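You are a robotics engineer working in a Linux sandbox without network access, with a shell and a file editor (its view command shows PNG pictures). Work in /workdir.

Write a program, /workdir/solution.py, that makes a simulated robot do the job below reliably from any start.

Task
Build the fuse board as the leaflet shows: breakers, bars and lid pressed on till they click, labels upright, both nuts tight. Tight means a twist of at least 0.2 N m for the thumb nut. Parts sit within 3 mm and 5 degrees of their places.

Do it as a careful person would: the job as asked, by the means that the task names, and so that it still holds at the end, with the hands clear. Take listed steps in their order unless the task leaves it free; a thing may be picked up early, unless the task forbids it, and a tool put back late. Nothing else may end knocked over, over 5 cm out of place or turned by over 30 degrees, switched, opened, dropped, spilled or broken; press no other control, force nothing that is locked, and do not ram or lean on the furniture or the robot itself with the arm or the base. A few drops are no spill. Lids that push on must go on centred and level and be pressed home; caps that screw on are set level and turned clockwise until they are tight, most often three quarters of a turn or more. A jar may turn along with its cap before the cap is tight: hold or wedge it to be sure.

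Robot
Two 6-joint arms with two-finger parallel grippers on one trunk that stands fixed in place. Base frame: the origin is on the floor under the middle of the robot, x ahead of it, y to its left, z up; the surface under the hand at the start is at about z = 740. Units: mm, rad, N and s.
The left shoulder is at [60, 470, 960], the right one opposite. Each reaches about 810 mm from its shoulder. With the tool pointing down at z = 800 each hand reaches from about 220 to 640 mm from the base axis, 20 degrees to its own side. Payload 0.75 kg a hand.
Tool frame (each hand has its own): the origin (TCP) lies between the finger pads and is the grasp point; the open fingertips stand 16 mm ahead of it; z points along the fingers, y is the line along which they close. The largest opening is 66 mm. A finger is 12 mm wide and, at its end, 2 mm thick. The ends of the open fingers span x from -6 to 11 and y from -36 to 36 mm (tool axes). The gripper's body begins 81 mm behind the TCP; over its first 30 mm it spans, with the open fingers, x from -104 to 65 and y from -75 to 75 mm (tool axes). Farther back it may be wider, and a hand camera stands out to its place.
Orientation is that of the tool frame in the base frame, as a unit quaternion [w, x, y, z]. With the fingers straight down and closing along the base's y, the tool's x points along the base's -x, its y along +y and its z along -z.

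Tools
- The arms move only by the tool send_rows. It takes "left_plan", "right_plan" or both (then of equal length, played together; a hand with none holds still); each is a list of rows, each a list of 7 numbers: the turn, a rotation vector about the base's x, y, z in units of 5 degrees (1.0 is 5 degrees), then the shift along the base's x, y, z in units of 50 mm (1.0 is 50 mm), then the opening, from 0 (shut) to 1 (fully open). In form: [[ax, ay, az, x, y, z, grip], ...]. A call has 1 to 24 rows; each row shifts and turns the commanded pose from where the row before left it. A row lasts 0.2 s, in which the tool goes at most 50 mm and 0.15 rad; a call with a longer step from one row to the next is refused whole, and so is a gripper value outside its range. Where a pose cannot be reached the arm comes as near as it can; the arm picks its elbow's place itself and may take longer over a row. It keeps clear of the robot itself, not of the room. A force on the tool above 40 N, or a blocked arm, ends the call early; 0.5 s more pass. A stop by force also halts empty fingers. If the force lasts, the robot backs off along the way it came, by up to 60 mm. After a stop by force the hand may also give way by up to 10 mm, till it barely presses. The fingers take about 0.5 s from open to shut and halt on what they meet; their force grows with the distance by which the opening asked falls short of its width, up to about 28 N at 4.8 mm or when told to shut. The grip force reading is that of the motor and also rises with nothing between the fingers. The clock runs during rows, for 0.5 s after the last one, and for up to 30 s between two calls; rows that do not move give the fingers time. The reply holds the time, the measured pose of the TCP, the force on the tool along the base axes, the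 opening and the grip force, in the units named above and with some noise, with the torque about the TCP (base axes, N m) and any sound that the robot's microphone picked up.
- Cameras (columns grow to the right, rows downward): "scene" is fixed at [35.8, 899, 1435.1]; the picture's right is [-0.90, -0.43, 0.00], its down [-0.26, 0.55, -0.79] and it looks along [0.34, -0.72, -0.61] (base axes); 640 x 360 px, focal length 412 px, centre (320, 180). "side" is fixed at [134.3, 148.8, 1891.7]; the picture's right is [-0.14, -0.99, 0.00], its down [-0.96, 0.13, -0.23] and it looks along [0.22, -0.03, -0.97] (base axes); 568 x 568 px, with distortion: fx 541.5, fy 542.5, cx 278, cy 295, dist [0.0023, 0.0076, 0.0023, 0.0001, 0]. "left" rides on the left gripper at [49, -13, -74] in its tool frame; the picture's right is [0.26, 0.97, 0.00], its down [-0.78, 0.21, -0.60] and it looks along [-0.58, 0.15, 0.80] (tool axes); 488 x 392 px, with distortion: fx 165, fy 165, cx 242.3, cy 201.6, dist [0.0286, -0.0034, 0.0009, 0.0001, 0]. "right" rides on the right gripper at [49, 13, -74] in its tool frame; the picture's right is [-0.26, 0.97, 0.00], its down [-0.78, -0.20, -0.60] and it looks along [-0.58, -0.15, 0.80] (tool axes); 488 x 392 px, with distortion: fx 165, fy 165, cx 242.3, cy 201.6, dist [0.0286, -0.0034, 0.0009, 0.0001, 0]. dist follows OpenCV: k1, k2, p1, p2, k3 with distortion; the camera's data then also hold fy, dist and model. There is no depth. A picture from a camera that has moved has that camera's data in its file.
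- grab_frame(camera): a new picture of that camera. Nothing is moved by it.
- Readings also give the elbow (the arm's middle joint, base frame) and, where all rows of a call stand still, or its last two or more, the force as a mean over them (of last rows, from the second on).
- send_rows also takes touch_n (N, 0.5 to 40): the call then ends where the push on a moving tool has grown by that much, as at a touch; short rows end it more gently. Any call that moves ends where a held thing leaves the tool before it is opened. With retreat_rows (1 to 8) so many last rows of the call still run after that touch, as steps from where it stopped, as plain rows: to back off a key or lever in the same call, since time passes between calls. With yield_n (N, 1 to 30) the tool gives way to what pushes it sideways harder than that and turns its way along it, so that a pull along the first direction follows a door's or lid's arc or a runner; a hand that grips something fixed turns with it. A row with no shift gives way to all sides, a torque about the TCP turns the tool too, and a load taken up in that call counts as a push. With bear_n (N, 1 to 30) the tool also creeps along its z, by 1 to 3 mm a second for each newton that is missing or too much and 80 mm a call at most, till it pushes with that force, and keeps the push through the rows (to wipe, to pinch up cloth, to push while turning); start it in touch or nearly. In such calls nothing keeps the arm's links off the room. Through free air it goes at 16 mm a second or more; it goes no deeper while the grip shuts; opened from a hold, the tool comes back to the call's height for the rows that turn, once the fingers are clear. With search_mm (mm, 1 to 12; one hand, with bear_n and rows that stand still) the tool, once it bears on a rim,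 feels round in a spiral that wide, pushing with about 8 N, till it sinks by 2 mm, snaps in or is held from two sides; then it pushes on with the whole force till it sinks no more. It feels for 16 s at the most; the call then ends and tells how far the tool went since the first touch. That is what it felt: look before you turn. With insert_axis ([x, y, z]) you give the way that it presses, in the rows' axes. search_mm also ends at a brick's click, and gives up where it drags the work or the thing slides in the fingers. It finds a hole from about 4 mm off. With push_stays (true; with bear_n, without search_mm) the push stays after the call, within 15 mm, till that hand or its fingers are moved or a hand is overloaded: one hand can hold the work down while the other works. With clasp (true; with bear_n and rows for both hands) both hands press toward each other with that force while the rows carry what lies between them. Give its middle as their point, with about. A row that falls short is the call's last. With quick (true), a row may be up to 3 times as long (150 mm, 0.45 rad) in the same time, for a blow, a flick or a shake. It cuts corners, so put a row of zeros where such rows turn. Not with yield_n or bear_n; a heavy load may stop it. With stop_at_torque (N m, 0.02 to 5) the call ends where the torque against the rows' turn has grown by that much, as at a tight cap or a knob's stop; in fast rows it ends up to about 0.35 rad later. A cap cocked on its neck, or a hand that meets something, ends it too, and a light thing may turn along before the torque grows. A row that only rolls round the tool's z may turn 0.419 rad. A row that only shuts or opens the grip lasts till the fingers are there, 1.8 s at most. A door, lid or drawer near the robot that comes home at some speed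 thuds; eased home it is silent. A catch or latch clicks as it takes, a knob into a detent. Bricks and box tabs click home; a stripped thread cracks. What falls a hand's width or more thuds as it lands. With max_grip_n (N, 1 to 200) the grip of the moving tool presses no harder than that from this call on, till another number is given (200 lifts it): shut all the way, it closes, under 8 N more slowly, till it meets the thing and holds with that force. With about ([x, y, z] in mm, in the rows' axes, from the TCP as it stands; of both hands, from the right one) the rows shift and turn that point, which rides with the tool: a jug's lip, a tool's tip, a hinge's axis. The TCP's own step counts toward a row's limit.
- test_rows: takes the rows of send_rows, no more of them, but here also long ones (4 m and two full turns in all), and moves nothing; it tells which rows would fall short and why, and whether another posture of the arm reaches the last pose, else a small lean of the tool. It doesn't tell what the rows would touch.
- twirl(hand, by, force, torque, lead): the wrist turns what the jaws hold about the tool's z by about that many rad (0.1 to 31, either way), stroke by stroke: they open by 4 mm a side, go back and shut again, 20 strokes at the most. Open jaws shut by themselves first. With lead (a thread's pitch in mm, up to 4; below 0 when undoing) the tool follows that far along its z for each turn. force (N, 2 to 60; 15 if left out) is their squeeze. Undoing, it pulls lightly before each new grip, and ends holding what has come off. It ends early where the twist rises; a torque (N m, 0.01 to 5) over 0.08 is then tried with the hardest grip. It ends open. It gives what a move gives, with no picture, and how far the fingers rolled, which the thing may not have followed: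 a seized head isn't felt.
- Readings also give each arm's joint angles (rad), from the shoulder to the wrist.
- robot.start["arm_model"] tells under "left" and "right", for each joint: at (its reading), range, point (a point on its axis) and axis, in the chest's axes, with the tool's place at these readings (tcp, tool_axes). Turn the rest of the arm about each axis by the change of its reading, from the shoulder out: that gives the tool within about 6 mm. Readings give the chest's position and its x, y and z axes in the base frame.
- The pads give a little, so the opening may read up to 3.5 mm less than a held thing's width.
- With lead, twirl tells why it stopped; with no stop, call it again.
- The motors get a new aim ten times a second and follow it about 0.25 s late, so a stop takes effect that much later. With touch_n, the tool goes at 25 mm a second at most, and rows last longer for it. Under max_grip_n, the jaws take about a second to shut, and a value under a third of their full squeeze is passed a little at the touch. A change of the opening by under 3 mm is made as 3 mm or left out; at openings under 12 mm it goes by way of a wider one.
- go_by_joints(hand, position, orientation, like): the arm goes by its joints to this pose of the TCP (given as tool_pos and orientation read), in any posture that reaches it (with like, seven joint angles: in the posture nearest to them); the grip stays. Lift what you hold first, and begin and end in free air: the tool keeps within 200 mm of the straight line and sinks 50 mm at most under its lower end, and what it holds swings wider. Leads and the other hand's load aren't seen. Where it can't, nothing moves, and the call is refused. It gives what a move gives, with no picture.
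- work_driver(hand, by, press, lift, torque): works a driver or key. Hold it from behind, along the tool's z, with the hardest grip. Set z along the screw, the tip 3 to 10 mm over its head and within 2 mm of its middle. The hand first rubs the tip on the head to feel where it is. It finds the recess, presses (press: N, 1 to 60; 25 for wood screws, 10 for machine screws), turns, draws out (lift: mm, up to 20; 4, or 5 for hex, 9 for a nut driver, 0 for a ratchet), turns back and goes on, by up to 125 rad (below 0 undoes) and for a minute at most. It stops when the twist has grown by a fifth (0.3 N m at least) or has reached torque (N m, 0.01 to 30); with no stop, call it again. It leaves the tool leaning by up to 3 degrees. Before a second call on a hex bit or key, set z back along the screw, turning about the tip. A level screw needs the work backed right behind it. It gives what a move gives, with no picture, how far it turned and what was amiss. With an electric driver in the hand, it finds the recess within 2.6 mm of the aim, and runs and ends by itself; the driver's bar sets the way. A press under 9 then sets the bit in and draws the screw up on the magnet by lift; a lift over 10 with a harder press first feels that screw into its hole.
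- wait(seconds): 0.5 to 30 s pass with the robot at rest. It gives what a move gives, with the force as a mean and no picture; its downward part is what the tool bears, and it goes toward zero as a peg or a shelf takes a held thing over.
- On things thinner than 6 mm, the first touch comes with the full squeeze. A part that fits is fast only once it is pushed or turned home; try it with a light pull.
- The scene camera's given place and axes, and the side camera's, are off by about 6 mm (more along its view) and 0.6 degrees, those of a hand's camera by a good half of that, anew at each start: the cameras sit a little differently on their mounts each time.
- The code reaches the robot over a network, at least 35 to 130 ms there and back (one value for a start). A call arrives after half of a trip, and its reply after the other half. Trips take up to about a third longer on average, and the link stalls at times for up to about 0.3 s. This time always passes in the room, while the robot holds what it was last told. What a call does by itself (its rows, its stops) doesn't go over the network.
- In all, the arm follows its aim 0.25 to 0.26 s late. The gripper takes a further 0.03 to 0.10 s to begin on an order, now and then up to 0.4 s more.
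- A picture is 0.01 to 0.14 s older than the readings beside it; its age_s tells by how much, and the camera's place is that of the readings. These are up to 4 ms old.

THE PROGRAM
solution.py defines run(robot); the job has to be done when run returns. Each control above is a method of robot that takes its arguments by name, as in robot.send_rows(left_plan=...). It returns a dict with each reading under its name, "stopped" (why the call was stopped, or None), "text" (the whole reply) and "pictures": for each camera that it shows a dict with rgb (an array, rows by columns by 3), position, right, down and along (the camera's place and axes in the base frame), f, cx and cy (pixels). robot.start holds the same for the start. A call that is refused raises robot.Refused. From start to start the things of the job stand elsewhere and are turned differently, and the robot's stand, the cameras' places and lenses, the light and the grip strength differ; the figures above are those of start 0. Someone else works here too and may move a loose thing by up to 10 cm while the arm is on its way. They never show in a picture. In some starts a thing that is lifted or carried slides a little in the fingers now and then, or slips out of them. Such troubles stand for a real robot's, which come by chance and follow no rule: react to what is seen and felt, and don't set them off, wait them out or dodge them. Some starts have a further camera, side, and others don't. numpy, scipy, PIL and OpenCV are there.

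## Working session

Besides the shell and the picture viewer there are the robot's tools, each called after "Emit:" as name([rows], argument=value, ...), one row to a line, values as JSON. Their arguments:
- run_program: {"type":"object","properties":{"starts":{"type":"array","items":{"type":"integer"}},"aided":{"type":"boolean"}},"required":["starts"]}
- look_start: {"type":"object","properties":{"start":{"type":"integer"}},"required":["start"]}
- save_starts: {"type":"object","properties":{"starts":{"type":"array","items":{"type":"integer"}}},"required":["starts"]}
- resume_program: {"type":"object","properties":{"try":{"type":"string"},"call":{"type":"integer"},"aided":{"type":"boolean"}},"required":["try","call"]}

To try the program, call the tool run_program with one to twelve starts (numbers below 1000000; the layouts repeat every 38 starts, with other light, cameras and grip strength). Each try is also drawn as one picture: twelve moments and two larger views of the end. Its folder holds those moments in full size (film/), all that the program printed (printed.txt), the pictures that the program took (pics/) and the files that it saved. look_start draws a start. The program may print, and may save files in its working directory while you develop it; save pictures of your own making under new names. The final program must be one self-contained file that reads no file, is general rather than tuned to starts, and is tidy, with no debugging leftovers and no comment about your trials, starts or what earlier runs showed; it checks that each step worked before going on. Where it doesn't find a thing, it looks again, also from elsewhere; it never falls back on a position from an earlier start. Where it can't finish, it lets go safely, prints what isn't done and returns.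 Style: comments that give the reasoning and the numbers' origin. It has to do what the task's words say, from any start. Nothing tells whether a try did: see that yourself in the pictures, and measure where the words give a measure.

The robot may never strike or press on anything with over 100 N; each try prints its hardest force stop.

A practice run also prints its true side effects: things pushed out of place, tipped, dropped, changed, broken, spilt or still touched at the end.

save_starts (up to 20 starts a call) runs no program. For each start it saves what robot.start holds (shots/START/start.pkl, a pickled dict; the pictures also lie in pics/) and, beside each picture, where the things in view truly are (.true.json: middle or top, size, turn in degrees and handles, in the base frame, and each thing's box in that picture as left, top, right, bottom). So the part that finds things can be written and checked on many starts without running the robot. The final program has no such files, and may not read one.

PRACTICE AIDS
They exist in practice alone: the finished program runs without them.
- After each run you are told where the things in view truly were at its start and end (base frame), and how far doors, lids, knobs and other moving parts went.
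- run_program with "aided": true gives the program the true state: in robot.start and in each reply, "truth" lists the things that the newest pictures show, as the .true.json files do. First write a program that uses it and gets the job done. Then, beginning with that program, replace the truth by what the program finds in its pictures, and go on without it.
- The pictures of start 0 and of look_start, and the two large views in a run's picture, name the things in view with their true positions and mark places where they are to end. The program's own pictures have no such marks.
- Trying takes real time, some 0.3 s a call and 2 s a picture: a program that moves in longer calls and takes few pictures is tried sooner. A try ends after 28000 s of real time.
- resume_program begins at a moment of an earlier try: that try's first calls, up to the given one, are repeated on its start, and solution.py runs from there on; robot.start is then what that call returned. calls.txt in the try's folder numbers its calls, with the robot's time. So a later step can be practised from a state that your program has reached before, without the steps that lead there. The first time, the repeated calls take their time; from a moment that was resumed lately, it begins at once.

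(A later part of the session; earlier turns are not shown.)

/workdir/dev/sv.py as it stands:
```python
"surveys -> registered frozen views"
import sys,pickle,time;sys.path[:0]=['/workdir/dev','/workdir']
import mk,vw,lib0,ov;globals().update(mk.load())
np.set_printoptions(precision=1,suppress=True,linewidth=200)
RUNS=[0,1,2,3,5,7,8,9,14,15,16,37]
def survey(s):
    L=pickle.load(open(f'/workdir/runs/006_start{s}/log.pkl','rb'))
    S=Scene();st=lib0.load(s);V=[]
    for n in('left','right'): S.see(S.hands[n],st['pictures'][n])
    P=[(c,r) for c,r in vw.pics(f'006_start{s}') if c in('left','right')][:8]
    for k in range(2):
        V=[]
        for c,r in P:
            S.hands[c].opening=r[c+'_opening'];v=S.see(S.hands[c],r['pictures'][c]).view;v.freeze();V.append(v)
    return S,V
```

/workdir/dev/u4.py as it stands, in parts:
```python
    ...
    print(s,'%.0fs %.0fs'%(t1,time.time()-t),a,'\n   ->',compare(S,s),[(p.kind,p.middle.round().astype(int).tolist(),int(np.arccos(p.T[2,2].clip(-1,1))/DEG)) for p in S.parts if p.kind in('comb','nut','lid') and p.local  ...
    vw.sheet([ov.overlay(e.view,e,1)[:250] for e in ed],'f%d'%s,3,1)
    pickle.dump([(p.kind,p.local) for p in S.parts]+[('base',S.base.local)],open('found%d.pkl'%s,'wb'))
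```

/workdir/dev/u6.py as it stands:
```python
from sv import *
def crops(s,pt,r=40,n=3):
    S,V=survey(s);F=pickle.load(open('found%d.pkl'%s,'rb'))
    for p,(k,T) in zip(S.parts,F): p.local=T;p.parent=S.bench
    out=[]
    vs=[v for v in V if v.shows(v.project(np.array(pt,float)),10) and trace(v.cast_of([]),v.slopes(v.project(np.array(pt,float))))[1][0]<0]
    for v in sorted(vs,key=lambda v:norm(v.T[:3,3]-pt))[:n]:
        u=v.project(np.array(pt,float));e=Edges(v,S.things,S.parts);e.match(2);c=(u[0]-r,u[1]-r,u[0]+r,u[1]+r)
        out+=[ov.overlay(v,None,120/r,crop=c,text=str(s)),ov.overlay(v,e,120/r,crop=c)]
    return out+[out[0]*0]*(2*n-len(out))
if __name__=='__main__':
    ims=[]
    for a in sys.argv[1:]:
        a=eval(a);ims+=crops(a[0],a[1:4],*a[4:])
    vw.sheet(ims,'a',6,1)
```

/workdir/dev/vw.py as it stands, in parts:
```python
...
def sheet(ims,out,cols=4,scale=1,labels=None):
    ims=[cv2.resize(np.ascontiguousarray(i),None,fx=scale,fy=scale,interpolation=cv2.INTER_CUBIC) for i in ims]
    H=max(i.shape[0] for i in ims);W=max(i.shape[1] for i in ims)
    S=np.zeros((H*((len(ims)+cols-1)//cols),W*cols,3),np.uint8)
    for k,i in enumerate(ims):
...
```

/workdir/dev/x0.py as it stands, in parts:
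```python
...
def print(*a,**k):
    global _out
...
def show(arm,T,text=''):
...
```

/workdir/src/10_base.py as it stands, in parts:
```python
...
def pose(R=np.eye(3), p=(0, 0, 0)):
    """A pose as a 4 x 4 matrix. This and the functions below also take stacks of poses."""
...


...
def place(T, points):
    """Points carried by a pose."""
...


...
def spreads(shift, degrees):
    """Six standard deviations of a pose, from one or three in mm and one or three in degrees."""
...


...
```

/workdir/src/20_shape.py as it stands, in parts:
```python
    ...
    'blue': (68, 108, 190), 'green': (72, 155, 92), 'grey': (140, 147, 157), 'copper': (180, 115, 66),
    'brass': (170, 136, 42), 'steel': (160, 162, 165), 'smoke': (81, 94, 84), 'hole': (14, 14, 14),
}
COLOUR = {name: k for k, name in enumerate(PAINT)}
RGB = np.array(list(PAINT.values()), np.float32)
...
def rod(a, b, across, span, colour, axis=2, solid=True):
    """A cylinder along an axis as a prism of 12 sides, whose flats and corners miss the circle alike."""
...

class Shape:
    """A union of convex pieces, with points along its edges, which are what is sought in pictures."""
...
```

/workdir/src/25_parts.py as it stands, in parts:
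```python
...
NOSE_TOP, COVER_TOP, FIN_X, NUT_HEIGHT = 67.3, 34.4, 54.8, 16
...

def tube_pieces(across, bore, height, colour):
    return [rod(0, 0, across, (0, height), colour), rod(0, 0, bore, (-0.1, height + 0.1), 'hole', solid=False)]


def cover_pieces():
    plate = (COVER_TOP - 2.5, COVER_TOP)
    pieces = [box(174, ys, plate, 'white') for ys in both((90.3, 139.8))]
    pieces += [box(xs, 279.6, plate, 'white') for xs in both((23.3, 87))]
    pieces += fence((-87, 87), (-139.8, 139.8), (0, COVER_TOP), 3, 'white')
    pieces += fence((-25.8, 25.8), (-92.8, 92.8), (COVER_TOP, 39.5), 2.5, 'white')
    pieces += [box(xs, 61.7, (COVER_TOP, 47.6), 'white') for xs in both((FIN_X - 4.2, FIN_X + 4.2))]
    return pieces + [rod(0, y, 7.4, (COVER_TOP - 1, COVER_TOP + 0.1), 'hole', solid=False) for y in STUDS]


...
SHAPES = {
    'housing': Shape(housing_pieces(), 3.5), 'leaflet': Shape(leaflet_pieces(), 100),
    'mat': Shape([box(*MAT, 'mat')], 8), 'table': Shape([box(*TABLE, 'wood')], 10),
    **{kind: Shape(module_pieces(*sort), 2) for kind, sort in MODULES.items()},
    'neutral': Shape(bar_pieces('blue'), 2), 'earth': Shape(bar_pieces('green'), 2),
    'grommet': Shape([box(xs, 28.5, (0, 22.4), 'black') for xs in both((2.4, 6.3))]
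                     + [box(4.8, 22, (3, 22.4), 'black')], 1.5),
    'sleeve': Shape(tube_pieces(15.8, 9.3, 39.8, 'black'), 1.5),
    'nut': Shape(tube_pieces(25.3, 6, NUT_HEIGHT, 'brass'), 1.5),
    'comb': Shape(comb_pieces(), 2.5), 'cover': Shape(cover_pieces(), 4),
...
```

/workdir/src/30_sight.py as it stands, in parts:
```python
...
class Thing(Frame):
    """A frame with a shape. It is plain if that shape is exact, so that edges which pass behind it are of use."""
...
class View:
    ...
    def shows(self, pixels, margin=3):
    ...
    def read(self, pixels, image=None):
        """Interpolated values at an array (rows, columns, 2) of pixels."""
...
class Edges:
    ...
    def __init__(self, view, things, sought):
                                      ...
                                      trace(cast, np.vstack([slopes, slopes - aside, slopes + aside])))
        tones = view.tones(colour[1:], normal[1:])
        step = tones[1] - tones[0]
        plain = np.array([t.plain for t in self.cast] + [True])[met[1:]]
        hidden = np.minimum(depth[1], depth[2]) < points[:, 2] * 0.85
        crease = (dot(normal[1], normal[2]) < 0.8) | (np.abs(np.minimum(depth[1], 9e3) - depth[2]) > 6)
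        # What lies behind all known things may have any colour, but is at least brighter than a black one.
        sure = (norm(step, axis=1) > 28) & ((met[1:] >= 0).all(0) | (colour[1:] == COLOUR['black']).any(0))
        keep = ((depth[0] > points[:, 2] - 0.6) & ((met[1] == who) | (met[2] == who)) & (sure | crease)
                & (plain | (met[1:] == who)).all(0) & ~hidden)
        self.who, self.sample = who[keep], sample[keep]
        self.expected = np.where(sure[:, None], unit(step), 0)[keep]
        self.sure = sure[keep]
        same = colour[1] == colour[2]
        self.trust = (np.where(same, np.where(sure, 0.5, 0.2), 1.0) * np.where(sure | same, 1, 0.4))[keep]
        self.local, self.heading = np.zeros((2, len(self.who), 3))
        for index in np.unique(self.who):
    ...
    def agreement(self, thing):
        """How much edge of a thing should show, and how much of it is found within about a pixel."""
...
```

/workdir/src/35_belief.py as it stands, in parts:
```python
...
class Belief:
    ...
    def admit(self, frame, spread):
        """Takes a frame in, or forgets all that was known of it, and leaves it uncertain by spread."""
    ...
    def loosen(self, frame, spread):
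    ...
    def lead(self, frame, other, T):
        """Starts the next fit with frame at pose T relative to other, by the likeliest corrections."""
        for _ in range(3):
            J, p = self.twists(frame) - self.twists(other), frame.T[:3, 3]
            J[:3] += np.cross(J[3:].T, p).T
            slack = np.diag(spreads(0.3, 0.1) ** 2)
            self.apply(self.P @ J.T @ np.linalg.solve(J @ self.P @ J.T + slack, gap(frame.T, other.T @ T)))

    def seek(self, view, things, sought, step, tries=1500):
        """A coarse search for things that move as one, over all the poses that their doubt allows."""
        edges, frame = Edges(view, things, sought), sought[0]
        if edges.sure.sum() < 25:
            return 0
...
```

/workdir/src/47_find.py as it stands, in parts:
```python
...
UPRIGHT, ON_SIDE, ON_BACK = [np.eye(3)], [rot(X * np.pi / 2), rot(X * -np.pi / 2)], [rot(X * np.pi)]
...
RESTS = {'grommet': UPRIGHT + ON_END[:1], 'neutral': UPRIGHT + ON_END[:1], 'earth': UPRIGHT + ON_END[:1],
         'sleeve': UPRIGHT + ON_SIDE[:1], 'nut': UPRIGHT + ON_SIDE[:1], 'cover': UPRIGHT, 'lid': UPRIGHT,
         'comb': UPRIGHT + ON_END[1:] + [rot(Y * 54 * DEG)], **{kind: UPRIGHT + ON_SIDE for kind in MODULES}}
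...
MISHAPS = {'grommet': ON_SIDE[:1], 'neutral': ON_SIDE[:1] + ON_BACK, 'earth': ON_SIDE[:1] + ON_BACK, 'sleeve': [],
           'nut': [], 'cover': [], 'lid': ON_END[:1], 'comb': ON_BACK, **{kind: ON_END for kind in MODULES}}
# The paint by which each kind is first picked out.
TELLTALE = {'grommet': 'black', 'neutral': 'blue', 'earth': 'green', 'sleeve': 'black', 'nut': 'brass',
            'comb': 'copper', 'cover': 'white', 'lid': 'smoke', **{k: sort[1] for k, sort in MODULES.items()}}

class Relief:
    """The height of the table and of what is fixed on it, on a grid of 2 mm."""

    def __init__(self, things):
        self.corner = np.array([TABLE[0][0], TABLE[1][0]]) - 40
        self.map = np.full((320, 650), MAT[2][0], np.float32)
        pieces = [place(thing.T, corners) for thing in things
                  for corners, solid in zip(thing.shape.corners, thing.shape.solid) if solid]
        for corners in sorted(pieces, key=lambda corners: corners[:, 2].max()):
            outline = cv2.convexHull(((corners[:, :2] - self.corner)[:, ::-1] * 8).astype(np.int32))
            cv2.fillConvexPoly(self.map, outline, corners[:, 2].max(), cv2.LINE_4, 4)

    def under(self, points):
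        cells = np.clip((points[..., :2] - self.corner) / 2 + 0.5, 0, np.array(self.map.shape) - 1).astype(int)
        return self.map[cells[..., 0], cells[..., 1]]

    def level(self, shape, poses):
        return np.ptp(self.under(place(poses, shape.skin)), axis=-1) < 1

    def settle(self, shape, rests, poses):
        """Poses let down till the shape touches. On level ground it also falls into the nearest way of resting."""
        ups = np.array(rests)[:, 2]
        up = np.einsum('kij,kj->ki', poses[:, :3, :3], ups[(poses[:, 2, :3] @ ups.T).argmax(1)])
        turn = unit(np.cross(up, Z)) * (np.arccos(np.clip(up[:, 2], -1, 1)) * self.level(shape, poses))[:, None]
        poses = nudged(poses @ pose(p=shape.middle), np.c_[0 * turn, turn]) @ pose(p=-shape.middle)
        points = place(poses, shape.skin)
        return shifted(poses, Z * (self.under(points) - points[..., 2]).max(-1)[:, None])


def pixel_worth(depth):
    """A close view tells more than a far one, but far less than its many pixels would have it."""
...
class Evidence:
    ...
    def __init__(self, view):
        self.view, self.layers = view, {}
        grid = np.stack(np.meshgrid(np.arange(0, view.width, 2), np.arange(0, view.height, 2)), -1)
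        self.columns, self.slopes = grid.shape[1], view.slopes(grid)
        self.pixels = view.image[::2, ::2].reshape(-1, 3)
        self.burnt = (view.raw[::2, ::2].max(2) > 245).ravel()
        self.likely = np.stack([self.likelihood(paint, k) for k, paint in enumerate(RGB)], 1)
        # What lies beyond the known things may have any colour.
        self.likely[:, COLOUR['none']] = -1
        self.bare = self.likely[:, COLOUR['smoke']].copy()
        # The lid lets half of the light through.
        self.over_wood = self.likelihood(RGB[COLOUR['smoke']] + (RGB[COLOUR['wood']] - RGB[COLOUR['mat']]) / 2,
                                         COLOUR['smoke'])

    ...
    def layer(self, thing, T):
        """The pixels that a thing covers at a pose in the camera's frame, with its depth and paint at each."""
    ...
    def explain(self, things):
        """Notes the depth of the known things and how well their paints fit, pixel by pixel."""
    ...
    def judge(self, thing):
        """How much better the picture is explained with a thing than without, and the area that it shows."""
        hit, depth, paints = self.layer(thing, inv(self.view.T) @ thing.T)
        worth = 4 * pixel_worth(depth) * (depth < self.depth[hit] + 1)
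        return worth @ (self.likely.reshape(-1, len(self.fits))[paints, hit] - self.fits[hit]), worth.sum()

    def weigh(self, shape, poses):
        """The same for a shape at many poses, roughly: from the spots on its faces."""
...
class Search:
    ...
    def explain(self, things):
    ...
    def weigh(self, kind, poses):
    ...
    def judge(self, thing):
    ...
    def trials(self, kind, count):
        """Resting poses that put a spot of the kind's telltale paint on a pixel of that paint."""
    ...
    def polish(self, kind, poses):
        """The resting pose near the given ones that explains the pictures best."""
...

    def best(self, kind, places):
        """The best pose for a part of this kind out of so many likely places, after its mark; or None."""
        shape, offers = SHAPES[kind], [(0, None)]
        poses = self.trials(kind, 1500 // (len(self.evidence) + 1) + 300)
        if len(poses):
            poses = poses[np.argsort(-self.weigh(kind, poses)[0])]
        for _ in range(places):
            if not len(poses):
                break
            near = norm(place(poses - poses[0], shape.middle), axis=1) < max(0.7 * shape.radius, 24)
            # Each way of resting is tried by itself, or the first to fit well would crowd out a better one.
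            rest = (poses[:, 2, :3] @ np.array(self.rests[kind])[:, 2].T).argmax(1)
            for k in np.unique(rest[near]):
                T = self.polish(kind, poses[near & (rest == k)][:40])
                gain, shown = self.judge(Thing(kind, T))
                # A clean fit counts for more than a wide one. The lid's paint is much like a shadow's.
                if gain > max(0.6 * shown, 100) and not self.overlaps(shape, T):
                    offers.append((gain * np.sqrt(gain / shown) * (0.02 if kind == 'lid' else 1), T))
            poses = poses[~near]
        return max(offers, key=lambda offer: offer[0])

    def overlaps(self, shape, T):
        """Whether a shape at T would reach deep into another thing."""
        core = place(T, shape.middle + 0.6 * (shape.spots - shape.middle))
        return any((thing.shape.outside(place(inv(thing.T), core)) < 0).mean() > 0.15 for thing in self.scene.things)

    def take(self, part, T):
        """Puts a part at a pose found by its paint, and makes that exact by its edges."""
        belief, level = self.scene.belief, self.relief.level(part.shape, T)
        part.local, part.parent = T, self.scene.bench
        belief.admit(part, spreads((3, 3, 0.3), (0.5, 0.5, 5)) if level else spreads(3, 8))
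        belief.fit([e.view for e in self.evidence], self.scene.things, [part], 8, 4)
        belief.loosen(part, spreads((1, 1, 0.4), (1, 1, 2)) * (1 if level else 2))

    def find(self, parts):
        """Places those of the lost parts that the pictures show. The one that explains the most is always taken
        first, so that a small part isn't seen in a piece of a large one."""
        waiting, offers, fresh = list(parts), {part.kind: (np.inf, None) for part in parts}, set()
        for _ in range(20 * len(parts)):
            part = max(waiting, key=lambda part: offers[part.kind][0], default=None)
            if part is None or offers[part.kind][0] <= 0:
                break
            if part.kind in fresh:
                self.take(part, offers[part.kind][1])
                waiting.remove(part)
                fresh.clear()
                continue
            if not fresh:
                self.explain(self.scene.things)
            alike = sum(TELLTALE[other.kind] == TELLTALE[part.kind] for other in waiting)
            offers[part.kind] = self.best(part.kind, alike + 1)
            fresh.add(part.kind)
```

View /workdir/v/a.png

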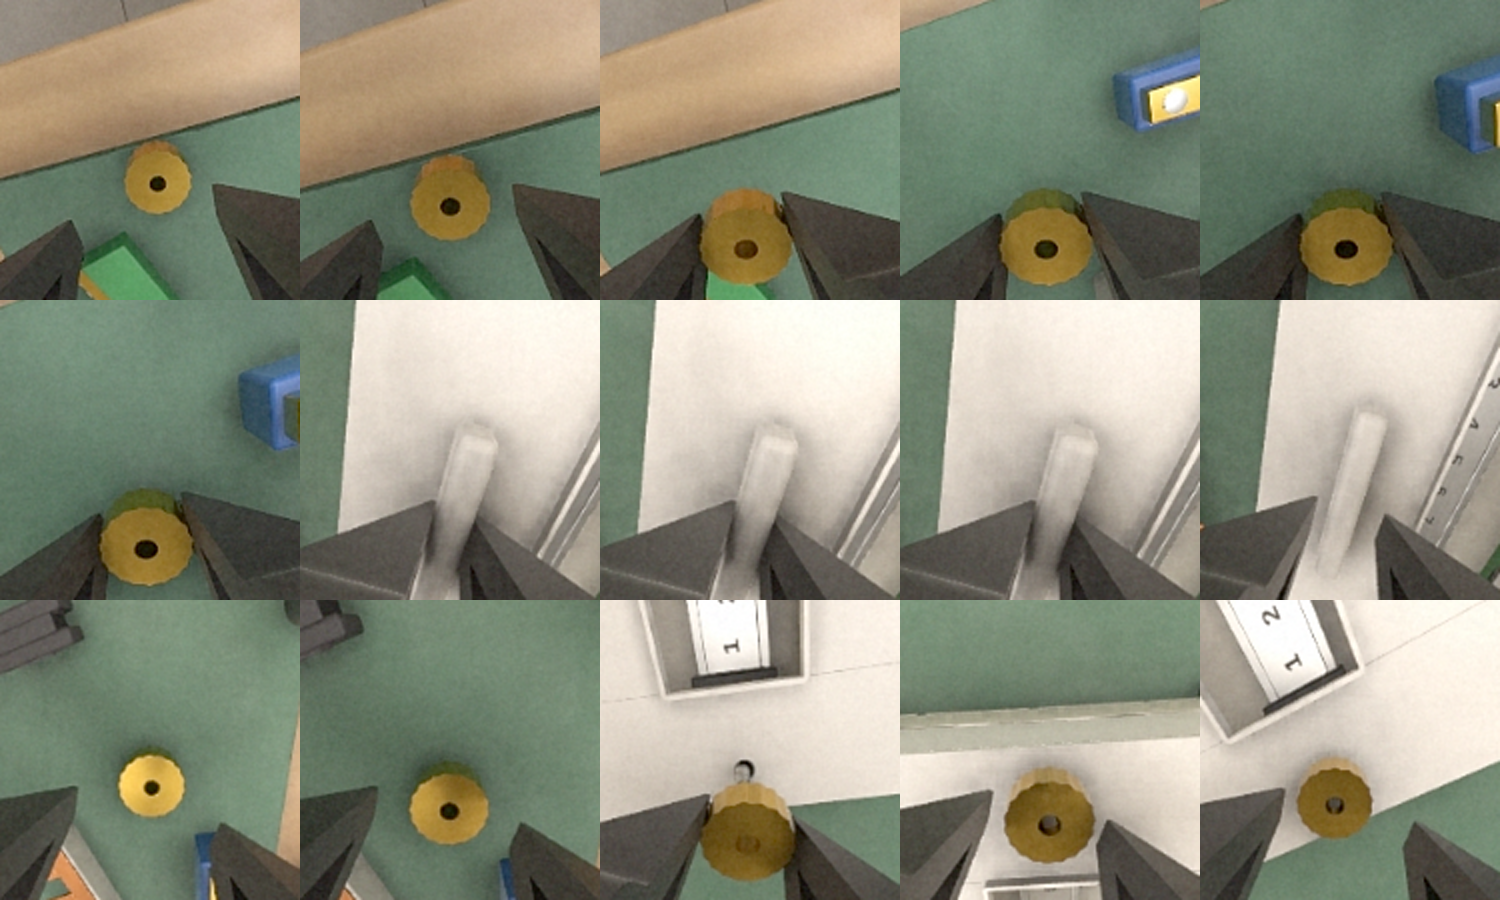

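```bash
cd /workdir; python - <<'E'
def sub(f,a,b):
    s=open(f).read();assert a in s,(f,a);open(f,'w').write(s.replace(a,b))
sub('src/20_shape.py',"'hole': (14, 14, 14),\n","'hole': (14, 14, 14),\n    'mirror': (130, 130, 60),\n")
sub('src/25_parts.py',"""    'sleeve': Shape(tube_pieces(15.8, 9.3, 39.8, 'black'), 1.5),
    'nut': Shape(tube_pieces(25.3, 6, NUT_HEIGHT, 'brass'), 1.5),""","""    'sleeve': Shape([rod(0, 0, 15.8, (0, 39.8), 'black'), rod(0, 0, 9.3, (-0.1, 39.9), 'hole', solid=False)], 1.5),
    'nut': Shape([rod(0, 0, 25.3, (0, NUT_HEIGHT), 'mirror'),
                  rod(0, 0, 25.1, (-0.1, NUT_HEIGHT + 0.1), 'brass', solid=False),
                  rod(0, 0, 5.6, (-0.2, NUT_HEIGHT + 0.2), 'hole', solid=False)], 1.5),""")
s=open('src/25_parts.py').read();a=s.index('def tube_pieces');b=s.index('def cover_pieces');open('src/25_parts.py','w').write(s[:a]+s[b:])
sub('src/30_sight.py',"""        keep = ((depth[0] >""","""        sure &= (colour[1:] != COLOUR['mirror']).all(0)
        keep = ((depth[0] >""")
f='src/47_find.py'
sub(f,"""        # What lies beyond the known things may have any colour.
        self.likely[:, COLOUR['none']] = -1
""","""        # What lies beyond the known things may have any colour, and so may a nut's side, which mirrors the ground.
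        self.likely[:, [COLOUR['none'], COLOUR['mirror']]] = -1
""")
sub(f,'''        """How much better the picture is explained with a thing than without, and the area that it shows."""
        hit, depth, paints = self.layer(thing, inv(self.view.T) @ thing.T)
        worth = 4 * pixel_worth(depth) * (depth < self.depth[hit] + 1)
        return worth @ (self.likely.reshape(-1, len(self.fits))[paints, hit] - self.fits[hit]), worth.sum()
''','''        """How much better the picture is explained with a part than without, and the area that it shows; then
        both for its telltale paint alone."""
        hit, depth, paints = self.layer(thing, inv(self.view.T) @ thing.T)
        worth = 4 * pixel_worth(depth) * (depth < self.depth[hit] + 1)
        better = worth * (self.likely.reshape(-1, len(self.fits))[paints, hit] - self.fits[hit])
        telling = paints % len(RGB) == COLOUR[TELLTALE[thing.kind]]
        return better.sum(), worth.sum(), better @ telling, worth @ telling
''')
s=open(f).read()
a=s.index("    def best(self, kind, places)");b=s.index("    def overlaps")
s=s[:a]+'''    def offers(self, kind, places):
        """Poses for a part of this kind at so many likely places."""
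        shape, found = SHAPES[kind], []
        poses = self.trials(kind, 2000 // (len(self.evidence) + 1) + 400)
        if len(poses):
            poses = poses[np.argsort(-self.weigh(kind, poses)[0])]
        for _ in range(places):
            if not len(poses):
                break
            near = norm(place(poses - poses[0], shape.middle), axis=1) < max(0.55 * shape.radius, 24)
            # Each way of resting is tried by itself, or the first to fit well would crowd out a better one.
            rest = (poses[:, 2, :3] @ np.array(self.rests[kind])[:, 2].T).argmax(1)
            found += [Thing(kind, self.polish(kind, poses[near & (rest == k)][:40])) for k in np.unique(rest[near])]
            poses = poses[~near]
        return found

    def mark(self, thing):
        """How good a find is, or zero if it is none. A clean fit counts for more than a wide one."""
        gain, shown, telling, painted = self.judge(thing)
        if gain < max(0.5 * shown, 100) or telling < 0.3 * painted or self.overlaps(thing.shape, thing.T):
            return 0
        return gain * np.sqrt(gain / shown)

'''+s[b:s.index("    def take(")]+'''    def take(self, part, T):
        """Puts a part at a pose found by its paint and makes that exact by its edges, if those are there."""
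        belief, level = self.scene.belief, self.relief.level(part.shape, T)
        part.local, part.parent = T, self.scene.bench
        belief.admit(part, spreads((3, 3, 0.3), (0.5, 0.5, 5)) if level else spreads(3, 8))
        edges = belief.fit([e.view for e in self.evidence], self.scene.things, [part], 8, 4)
        belief.loosen(part, spreads((1, 1, 0.4), (1, 1, 2)) * (1 if level else 2))
        shown, matched = sum(e.agreement(part) for e in edges)
        SHARES.append((part.kind, round(matched / (shown + 5), 2)))
        if matched < (0.1 if part.kind == 'lid' else 0.3) * (shown + 5):
            part.local = None
        return part.local is not None

    def find(self, parts):
        """Places those of the lost parts that the pictures show."""
        for kinds, _ in itertools.product(TIERS, range(2)):
            waiting = [part for part in parts if part.kind in kinds and part.local is None]
            if not waiting:
                continue
            self.explain(self.scene.things)
            offers = []
            for kind in sorted({part.kind for part in waiting}):
                offers += self.offers(kind, 1 + sum(TELLTALE[part.kind] == TELLTALE[kind] for part in waiting))
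            for mark, offer in sorted(((self.mark(o), o) for o in offers), key=lambda entry: -entry[0]):
                part = next((part for part in waiting if part.kind == offer.kind and part.local is None), None)
                if part and mark and self.mark(offer) > 0.5 * mark and self.take(part, offer.T):
                    self.explain(self.scene.things)
SHARES = []
'''
s=s.replace('''

class Relief:''','''# The large and plain come first, so that a small part isn't seen in a piece or a shadow of another.
TIERS = (['cover'], ['main', 'trip', 'orange', 'blue', 'green'], ['blank'], ['comb', 'neutral', 'earth'], ['nut'],
         ['grommet', 'sleeve'], ['lid'])


class Relief:''')
open(f,'w').write(s)
sub('dev/u4.py',"    vw.sheet([ov","    print('    ',[a for a in SHARES if a[1]<.55]);SHARES.clear()\n    vw.sheet([ov")
E
cd dev; export OMP_NUM_THREADS=1 OPENBLAS_NUM_THREADS=1; (timeout 500 python u4.py 8 0 1 2 3 5 > /tmp/a.txt 2>&1 & timeout 500 python u4.py 7 9 14 15 16 37 > /tmp/b.txt 2>&1; wait); cat /tmp/a.txt /tmp/b.txt | sed 's/np.float64//g'
```

```text
8 13s 14s  
   -> [] [('comb', [-134, 86, 13], 0), ('nut', [-174, -330, 9], 1), ('nut', [-214, -71, 10], 1), ('lid', [-166, 322, 12], 1)]
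     []
0 15s 15s  
   -> ['grommet@[-244, 89, 9] e3 t31/22'] [('comb', [-140, -38, 12], 0), ('nut', [-221, -316, 17], 48), ('nut', [-20, -411, 3], 23), ('lid', [-175, 352, 11], 1)]
     [('blue', (0.54)), ('nut', (0.52)), ('lid', (0.22))]
1 13s 14s  
   -> ['sleeve@[120, -300, 12] e341 t0/0'] [('comb', [-218, 57, 12], 0), ('nut', [-128, -129, 9], 0), ('nut', [-81, -231, 8], 0), ('lid', [-186, 333, 11], 0)]
     [('nut', (0.29)), ('sleeve', (0.44))]
2 14s 14s  
   -> ['sleeve@[116, -416, 13] e267 t0/0', 'lost sleeve'] [('comb', [-138, 10, 13], 0), ('nut', [-222, -402, 9], 0), ('nut', [-169, -418, 0], 0), ('lid', [-194, 349, 17], 6)]
     [('cover', (0.19)), ('earth', (0.46)), ('lid', (0.34))]
3 14s 15s  
   -> [] [('comb', [-139, 10, 13], 0), ('nut', [-159, -250, 13], 90), ('nut', [-242, -43, 6], 85), ('lid', [-191, 294, 13], 0)]
     [('nut', (0.43)), ('nut', (0.34))]
5 12s 13s  
   -> [] [('comb', [-139, 10, 12], 0), ('nut', [-145, -345, 9], 0), ('nut', [-244, -60, 4], 88), ('lid', [-160, 321, 12], 1)]
     [('nut', (0.39)), ('lid', (0.22))]
7 14s 15s  
   -> ['main@[120, -403, 17] e5 t90/92', 'blank@[-64, -417, 8] e1 t93/101'] [('comb', [-139, 10, 12], 0), ('nut', [-218, -401, 9], 2), ('nut', [14, -363, 13], 90), ('lid', [-189, 387, 12], 0)]
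     [('blank', (0.18)), ('earth', (0.48)), ('nut', (0.37))]
9 13s 14s  
   -> [] [('comb', [-139, 10, 12], 0), ('nut', [-241, -169, 3], 4), ('nut', [-182, -208, 9], 0), ('lid', [-167, 320, 11], 0)]
     []
14 13s 14s  
   -> ['grommet@[-248, 104, 7] e4 t1/17'] [('comb', [-193, 182, 11], 0), ('nut', [-154, -124, 9], 0), ('nut', [12, -415, 2], 10), ('lid', [-215, 391, 12], 8)]
     [('comb', (0.54)), ('grommet', (0.51))]
15 14s 14s  
   -> [] [('comb', [-257, -2, 5], 90), ('nut', [-189, -12, 8], 0), ('nut', [-68, -418, 2], 70), ('lid', [-167, 329, 12], 0)]
     [('comb', (0.54)), ('nut', (0.44)), ('lid', (0.53))]
16 15s 15s  
   -> ['sleeve@[105, -388, 20] e99 t0/0'] [('comb', [-139, 11, 13], 0), ('nut', [-199, -234, 9], 0), ('nut', [-63, -414, 1], 9), ('lid', [-167, 320, 12], 0)]
     [('sleeve', (0.36))]
37 12s 13s  
   -> [] [('comb', [-138, 10, 12], 0), ('nut', [-198, -99, 13], 90), ('nut', [-26, -417, 4], 69), ('lid', [-143, 387, 11], 0)]
     [('nut', (0.41)), ('nut', (0.46)), ('sleeve', (0.52))]
```

```bash
cd /workdir; python - <<'E'
def sub(f,a,b):
    s=open(f).read();assert a in s,(f,a);open(f,'w').write(s.replace(a,b))
f='src/47_find.py'
sub(f,"def take(self, part, T):","def take(self, part, T, least):")
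sub(f,"if matched < (0.1 if part.kind == 'lid' else 0.3) * (shown + 5):","if matched < least * (shown + 5):")
sub(f,"""        for kinds, _ in itertools.product(TIERS, range(2)):
""","""        # A true find mostly shows over 0.6 of its edges, a false one under 0.5. Less is put up with at last.
        for kinds, least in itertools.product(TIERS, (0.6, 0.52, 0.4)):
""")
sub(f,"self.take(part, offer.T)","self.take(part, offer.T, least)")
sub(f,"""        SHARES.append((part.kind, round(matched / (shown + 5), 2)))
        if matched < least * (shown + 5):
            part.local = None
""","""        if matched < least * (shown + 5):
            part.local = None
        else: SHARES.append((part.kind, round(matched / (shown + 5), 2)))
""")
sub('dev/u4.py','a[1]<.55','a[1]<.62')
E
cd dev; export OMP_NUM_THREADS=1 OPENBLAS_NUM_THREADS=1; (timeout 500 python u4.py 8 0 1 2 3 5 > /tmp/a.txt 2>&1 & timeout 500 python u4.py 7 9 14 15 16 37 > /tmp/b.txt 2>&1; wait); cat /tmp/a.txt /tmp/b.txt | sed 's/np.float64//g'
```

```text
8 14s 15s  
   -> [] [('comb', [-134, 86, 13], 0), ('nut', [-174, -330, 9], 1), ('nut', [-214, -71, 10], 1), ('lid', [-166, 322, 12], 1)]
     [('lid', (0.58))]
0 17s 17s  
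   -> ['lost lid'] [('comb', [-140, -38, 12], 0), ('nut', [-20, -412, 4], 50), ('nut', [-220, -317, 10], 103)]
     [('nut', (0.53))]
1 18s 19s  
   -> ['sleeve@[120, -300, 12] e341 t0/0'] [('comb', [-218, 57, 11], 0), ('nut', [-128, -128, 9], 0), ('nut', [-81, -233, 8], 0), ('lid', [-186, 334, 11], 0)]
     [('sleeve', (0.52)), ('lid', (0.58))]
2 21s 22s  
   -> ['sleeve@[117, -415, 13] e267 t0/0', 'earth@[-242, -215, 6] e2 t69/81', 'lost sleeve', 'lost lid'] [('comb', [-138, 10, 13], 0), ('nut', [-222, -402, 8], 0), ('nut', [-169, -418, 0], 0)]
     [('blue', (0.6)), ('orange', (0.53)), ('green', (0.58)), ('blue', (0.46)), ('green', (0.53)), ('earth', (0.46)), ('grommet', (0.61))]
3 16s 17s  
   -> [] [('comb', [-138, 10, 13], 0), ('nut', [-159, -249, 9], 1), ('nut', [-242, -42, 4], 103), ('lid', [-191, 295, 13], 1)]
     [('nut', (0.4)), ('lid', (0.58))]
5 17s 18s  
   -> ['lost lid'] [('comb', [-139, 28, 12], 0), ('nut', [-145, -345, 9], 0), ('nut', [-243, -59, 2], 83)]
     [('earth', (0.58)), ('nut', (0.44))]
7 17s 18s  
   -> [] [('comb', [-139, 10, 12], 0), ('nut', [-218, -401, 9], 4), ('nut', [15, -365, 9], 1), ('lid', [-189, 387, 12], 0)]
     [('blue', (0.58)), ('neutral', (0.6)), ('earth', (0.48)), ('sleeve', (0.61))]
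9 15s 15s  
   -> [] [('comb', [-139, 10, 12], 0), ('nut', [-182, -208, 9], 0), ('nut', [-241, -169, 3], 8), ('lid', [-167, 330, 11], 0)]
     [('nut', (0.52)), ('lid', (0.6))]
14 18s 19s  
   -> ['grommet@[-248, 104, 7] e4 t1/17'] [('comb', [-188, 146, 11], 0), ('nut', [-154, -124, 9], 0), ('nut', [12, -415, 2], 10), ('lid', [-215, 392, 11], 2)]
     [('cover', (0.59)), ('grommet', (0.5))]
15 17s 17s  
   -> [] [('comb', [-260, -21, -4], 54), ('nut', [-189, -12, 8], 0), ('nut', [-68, -419, 0], 7), ('lid', [-167, 322, 13], 2)]
     [('nut', (0.54)), ('lid', (0.58))]
16 15s 16s  
   -> ['sleeve@[105, -388, 20] e6 t24/0'] [('comb', [-139, 11, 12], 0), ('nut', [-199, -234, 9], 1), ('nut', [-63, -414, 1], 9), ('lid', [-167, 320, 12], 0)]
     [('grommet', (0.61))]
37 17s 18s  
   -> ['grommet@[-227, 300, 12] e3 t10/0'] [('comb', [-138, 10, 12], 0), ('nut', [-198, -101, 9], 1), ('nut', [-26, -417, 0], 0), ('lid', [-143, 388, 11], 0)]
     [('orange', (0.58)), ('comb', (0.6)), ('nut', (0.53)), ('nut', (0.59)), ('sleeve', (0.52))]
```

```bash
cd /workdir; python - <<'E'
def sub(f,a,b):
    s=open(f).read();assert a in s,(f,a);open(f,'w').write(s.replace(a,b))
f='src/47_find.py'
sub(f,"'nut': UPRIGHT + ON_SIDE[:1], 'cover'","'nut': UPRIGHT, 'cover'")
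sub(f,"'nut': [], 'cover'","'nut': ON_SIDE[:1], 'cover'")
sub(f,"if matched < least * (shown + 5):","if matched < (2 * least - 0.7 if part.kind == 'lid' else least) * (shown + 5):")
sub(f,"""        belief.admit(part, spreads((3, 3, 0.3), (0.5, 0.5, 5)) if level else spreads(3, 8))
        edges = belief.fit([e.view for e in self.evidence], self.scene.things, [part], 8, 4)
""","""        for _ in range(3):
            belief.admit(part, spreads((3, 3, 0.3), (0.5, 0.5, 5)) if level else spreads(3, 8))
            edges = belief.fit([e.view for e in self.evidence], self.scene.things, [part], 8, 4)
            # The edges also fit where the part is taken for its look-alike; the paint tells them apart.
            poses = [part.T] + [part.T @ slip for slip in LOOK_ALIKES.get(part.kind, [])]
            gains = [self.judge(Thing(part.kind, T))[0] for T in poses]
            if not np.argmax(gains):
                break
            part.local = poses[np.argmax(gains)]
""")
sub(f,"""# The large and plain""","""# Poses that look much like a part's true one: a module turned about, the comb off by a tooth, the lid off along.
HALF_TURN = pose(rot(Z * np.pi))
LOOK_ALIKES = {'comb': [pose(p=Y * y) for y in (-18, 18)], 'lid': [pose(p=Y * y) for y in (-10, 10)],
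               **{kind: [HALF_TURN] for kind in MODULES if kind != 'blank'}}
# The large and plain""")
E
cd dev; export OMP_NUM_THREADS=1 OPENBLAS_NUM_THREADS=1; (timeout 500 python u4.py 0 2 5 > /tmp/a.txt 2>&1 & timeout 500 python u4.py 9 14 15 > /tmp/b.txt 2>&1; wait); cat /tmp/a.txt /tmp/b.txt | sed 's/np.float64//g'; python u6.py 0,-175,352,12,110 2,-194,354,12,110 5,-160,321,12,110 15,-257,-2,5,100 14,-248,104,7,24 0,-20,-412,4,24
```

```text
0 17s 17s  
   -> ['grommet@[-244, 89, 9] e2 t31/22'] [('comb', [-140, -38, 12], 0), ('nut', [-20, -412, 4], 50), ('nut', [-220, -316, 13], 39), ('lid', [-177, 352, 11], 0)]
     [('nut', (0.55)), ('grommet', (0.61)), ('lid', (0.61))]
2 16s 17s  
   -> ['sleeve@[116, -416, 13] e267 t0/0', 'lost sleeve'] [('comb', [-138, 10, 13], 0), ('nut', [-222, -402, 8], 1), ('nut', [-169, -418, 0], 0), ('lid', [-194, 345, 14], 1)]
     [('earth', (0.46)), ('lid', (0.54))]
5 19s 19s  
   -> ['lost nut'] [('comb', [-139, 10, 12], 0), ('nut', [-145, -345, 9], 0), ('lid', [-167, 320, 12], 1)]
     [('earth', (0.59))]
9 17s 17s  
   -> [] [('comb', [-139, 10, 12], 0), ('nut', [-182, -208, 9], 0), ('nut', [-241, -168, 3], 9), ('lid', [-167, 321, 11], 0)]
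     [('earth', (0.61)), ('nut', (0.51))]
14 15s 16s  
   -> [] [('comb', [-188, 145, 12], 0), ('nut', [-154, -124, 9], 0), ('nut', [13, -415, 2], 11), ('lid', [-215, 390, 12], 3)]
     [('earth', (0.61))]
15 16s 17s  
   -> [] [('comb', [-262, -3, -4], 54), ('nut', [-189, -12, 8], 0), ('nut', [-68, -418, 2], 37), ('lid', [-167, 320, 12], 0)]
     [('nut', (0.51))]
```

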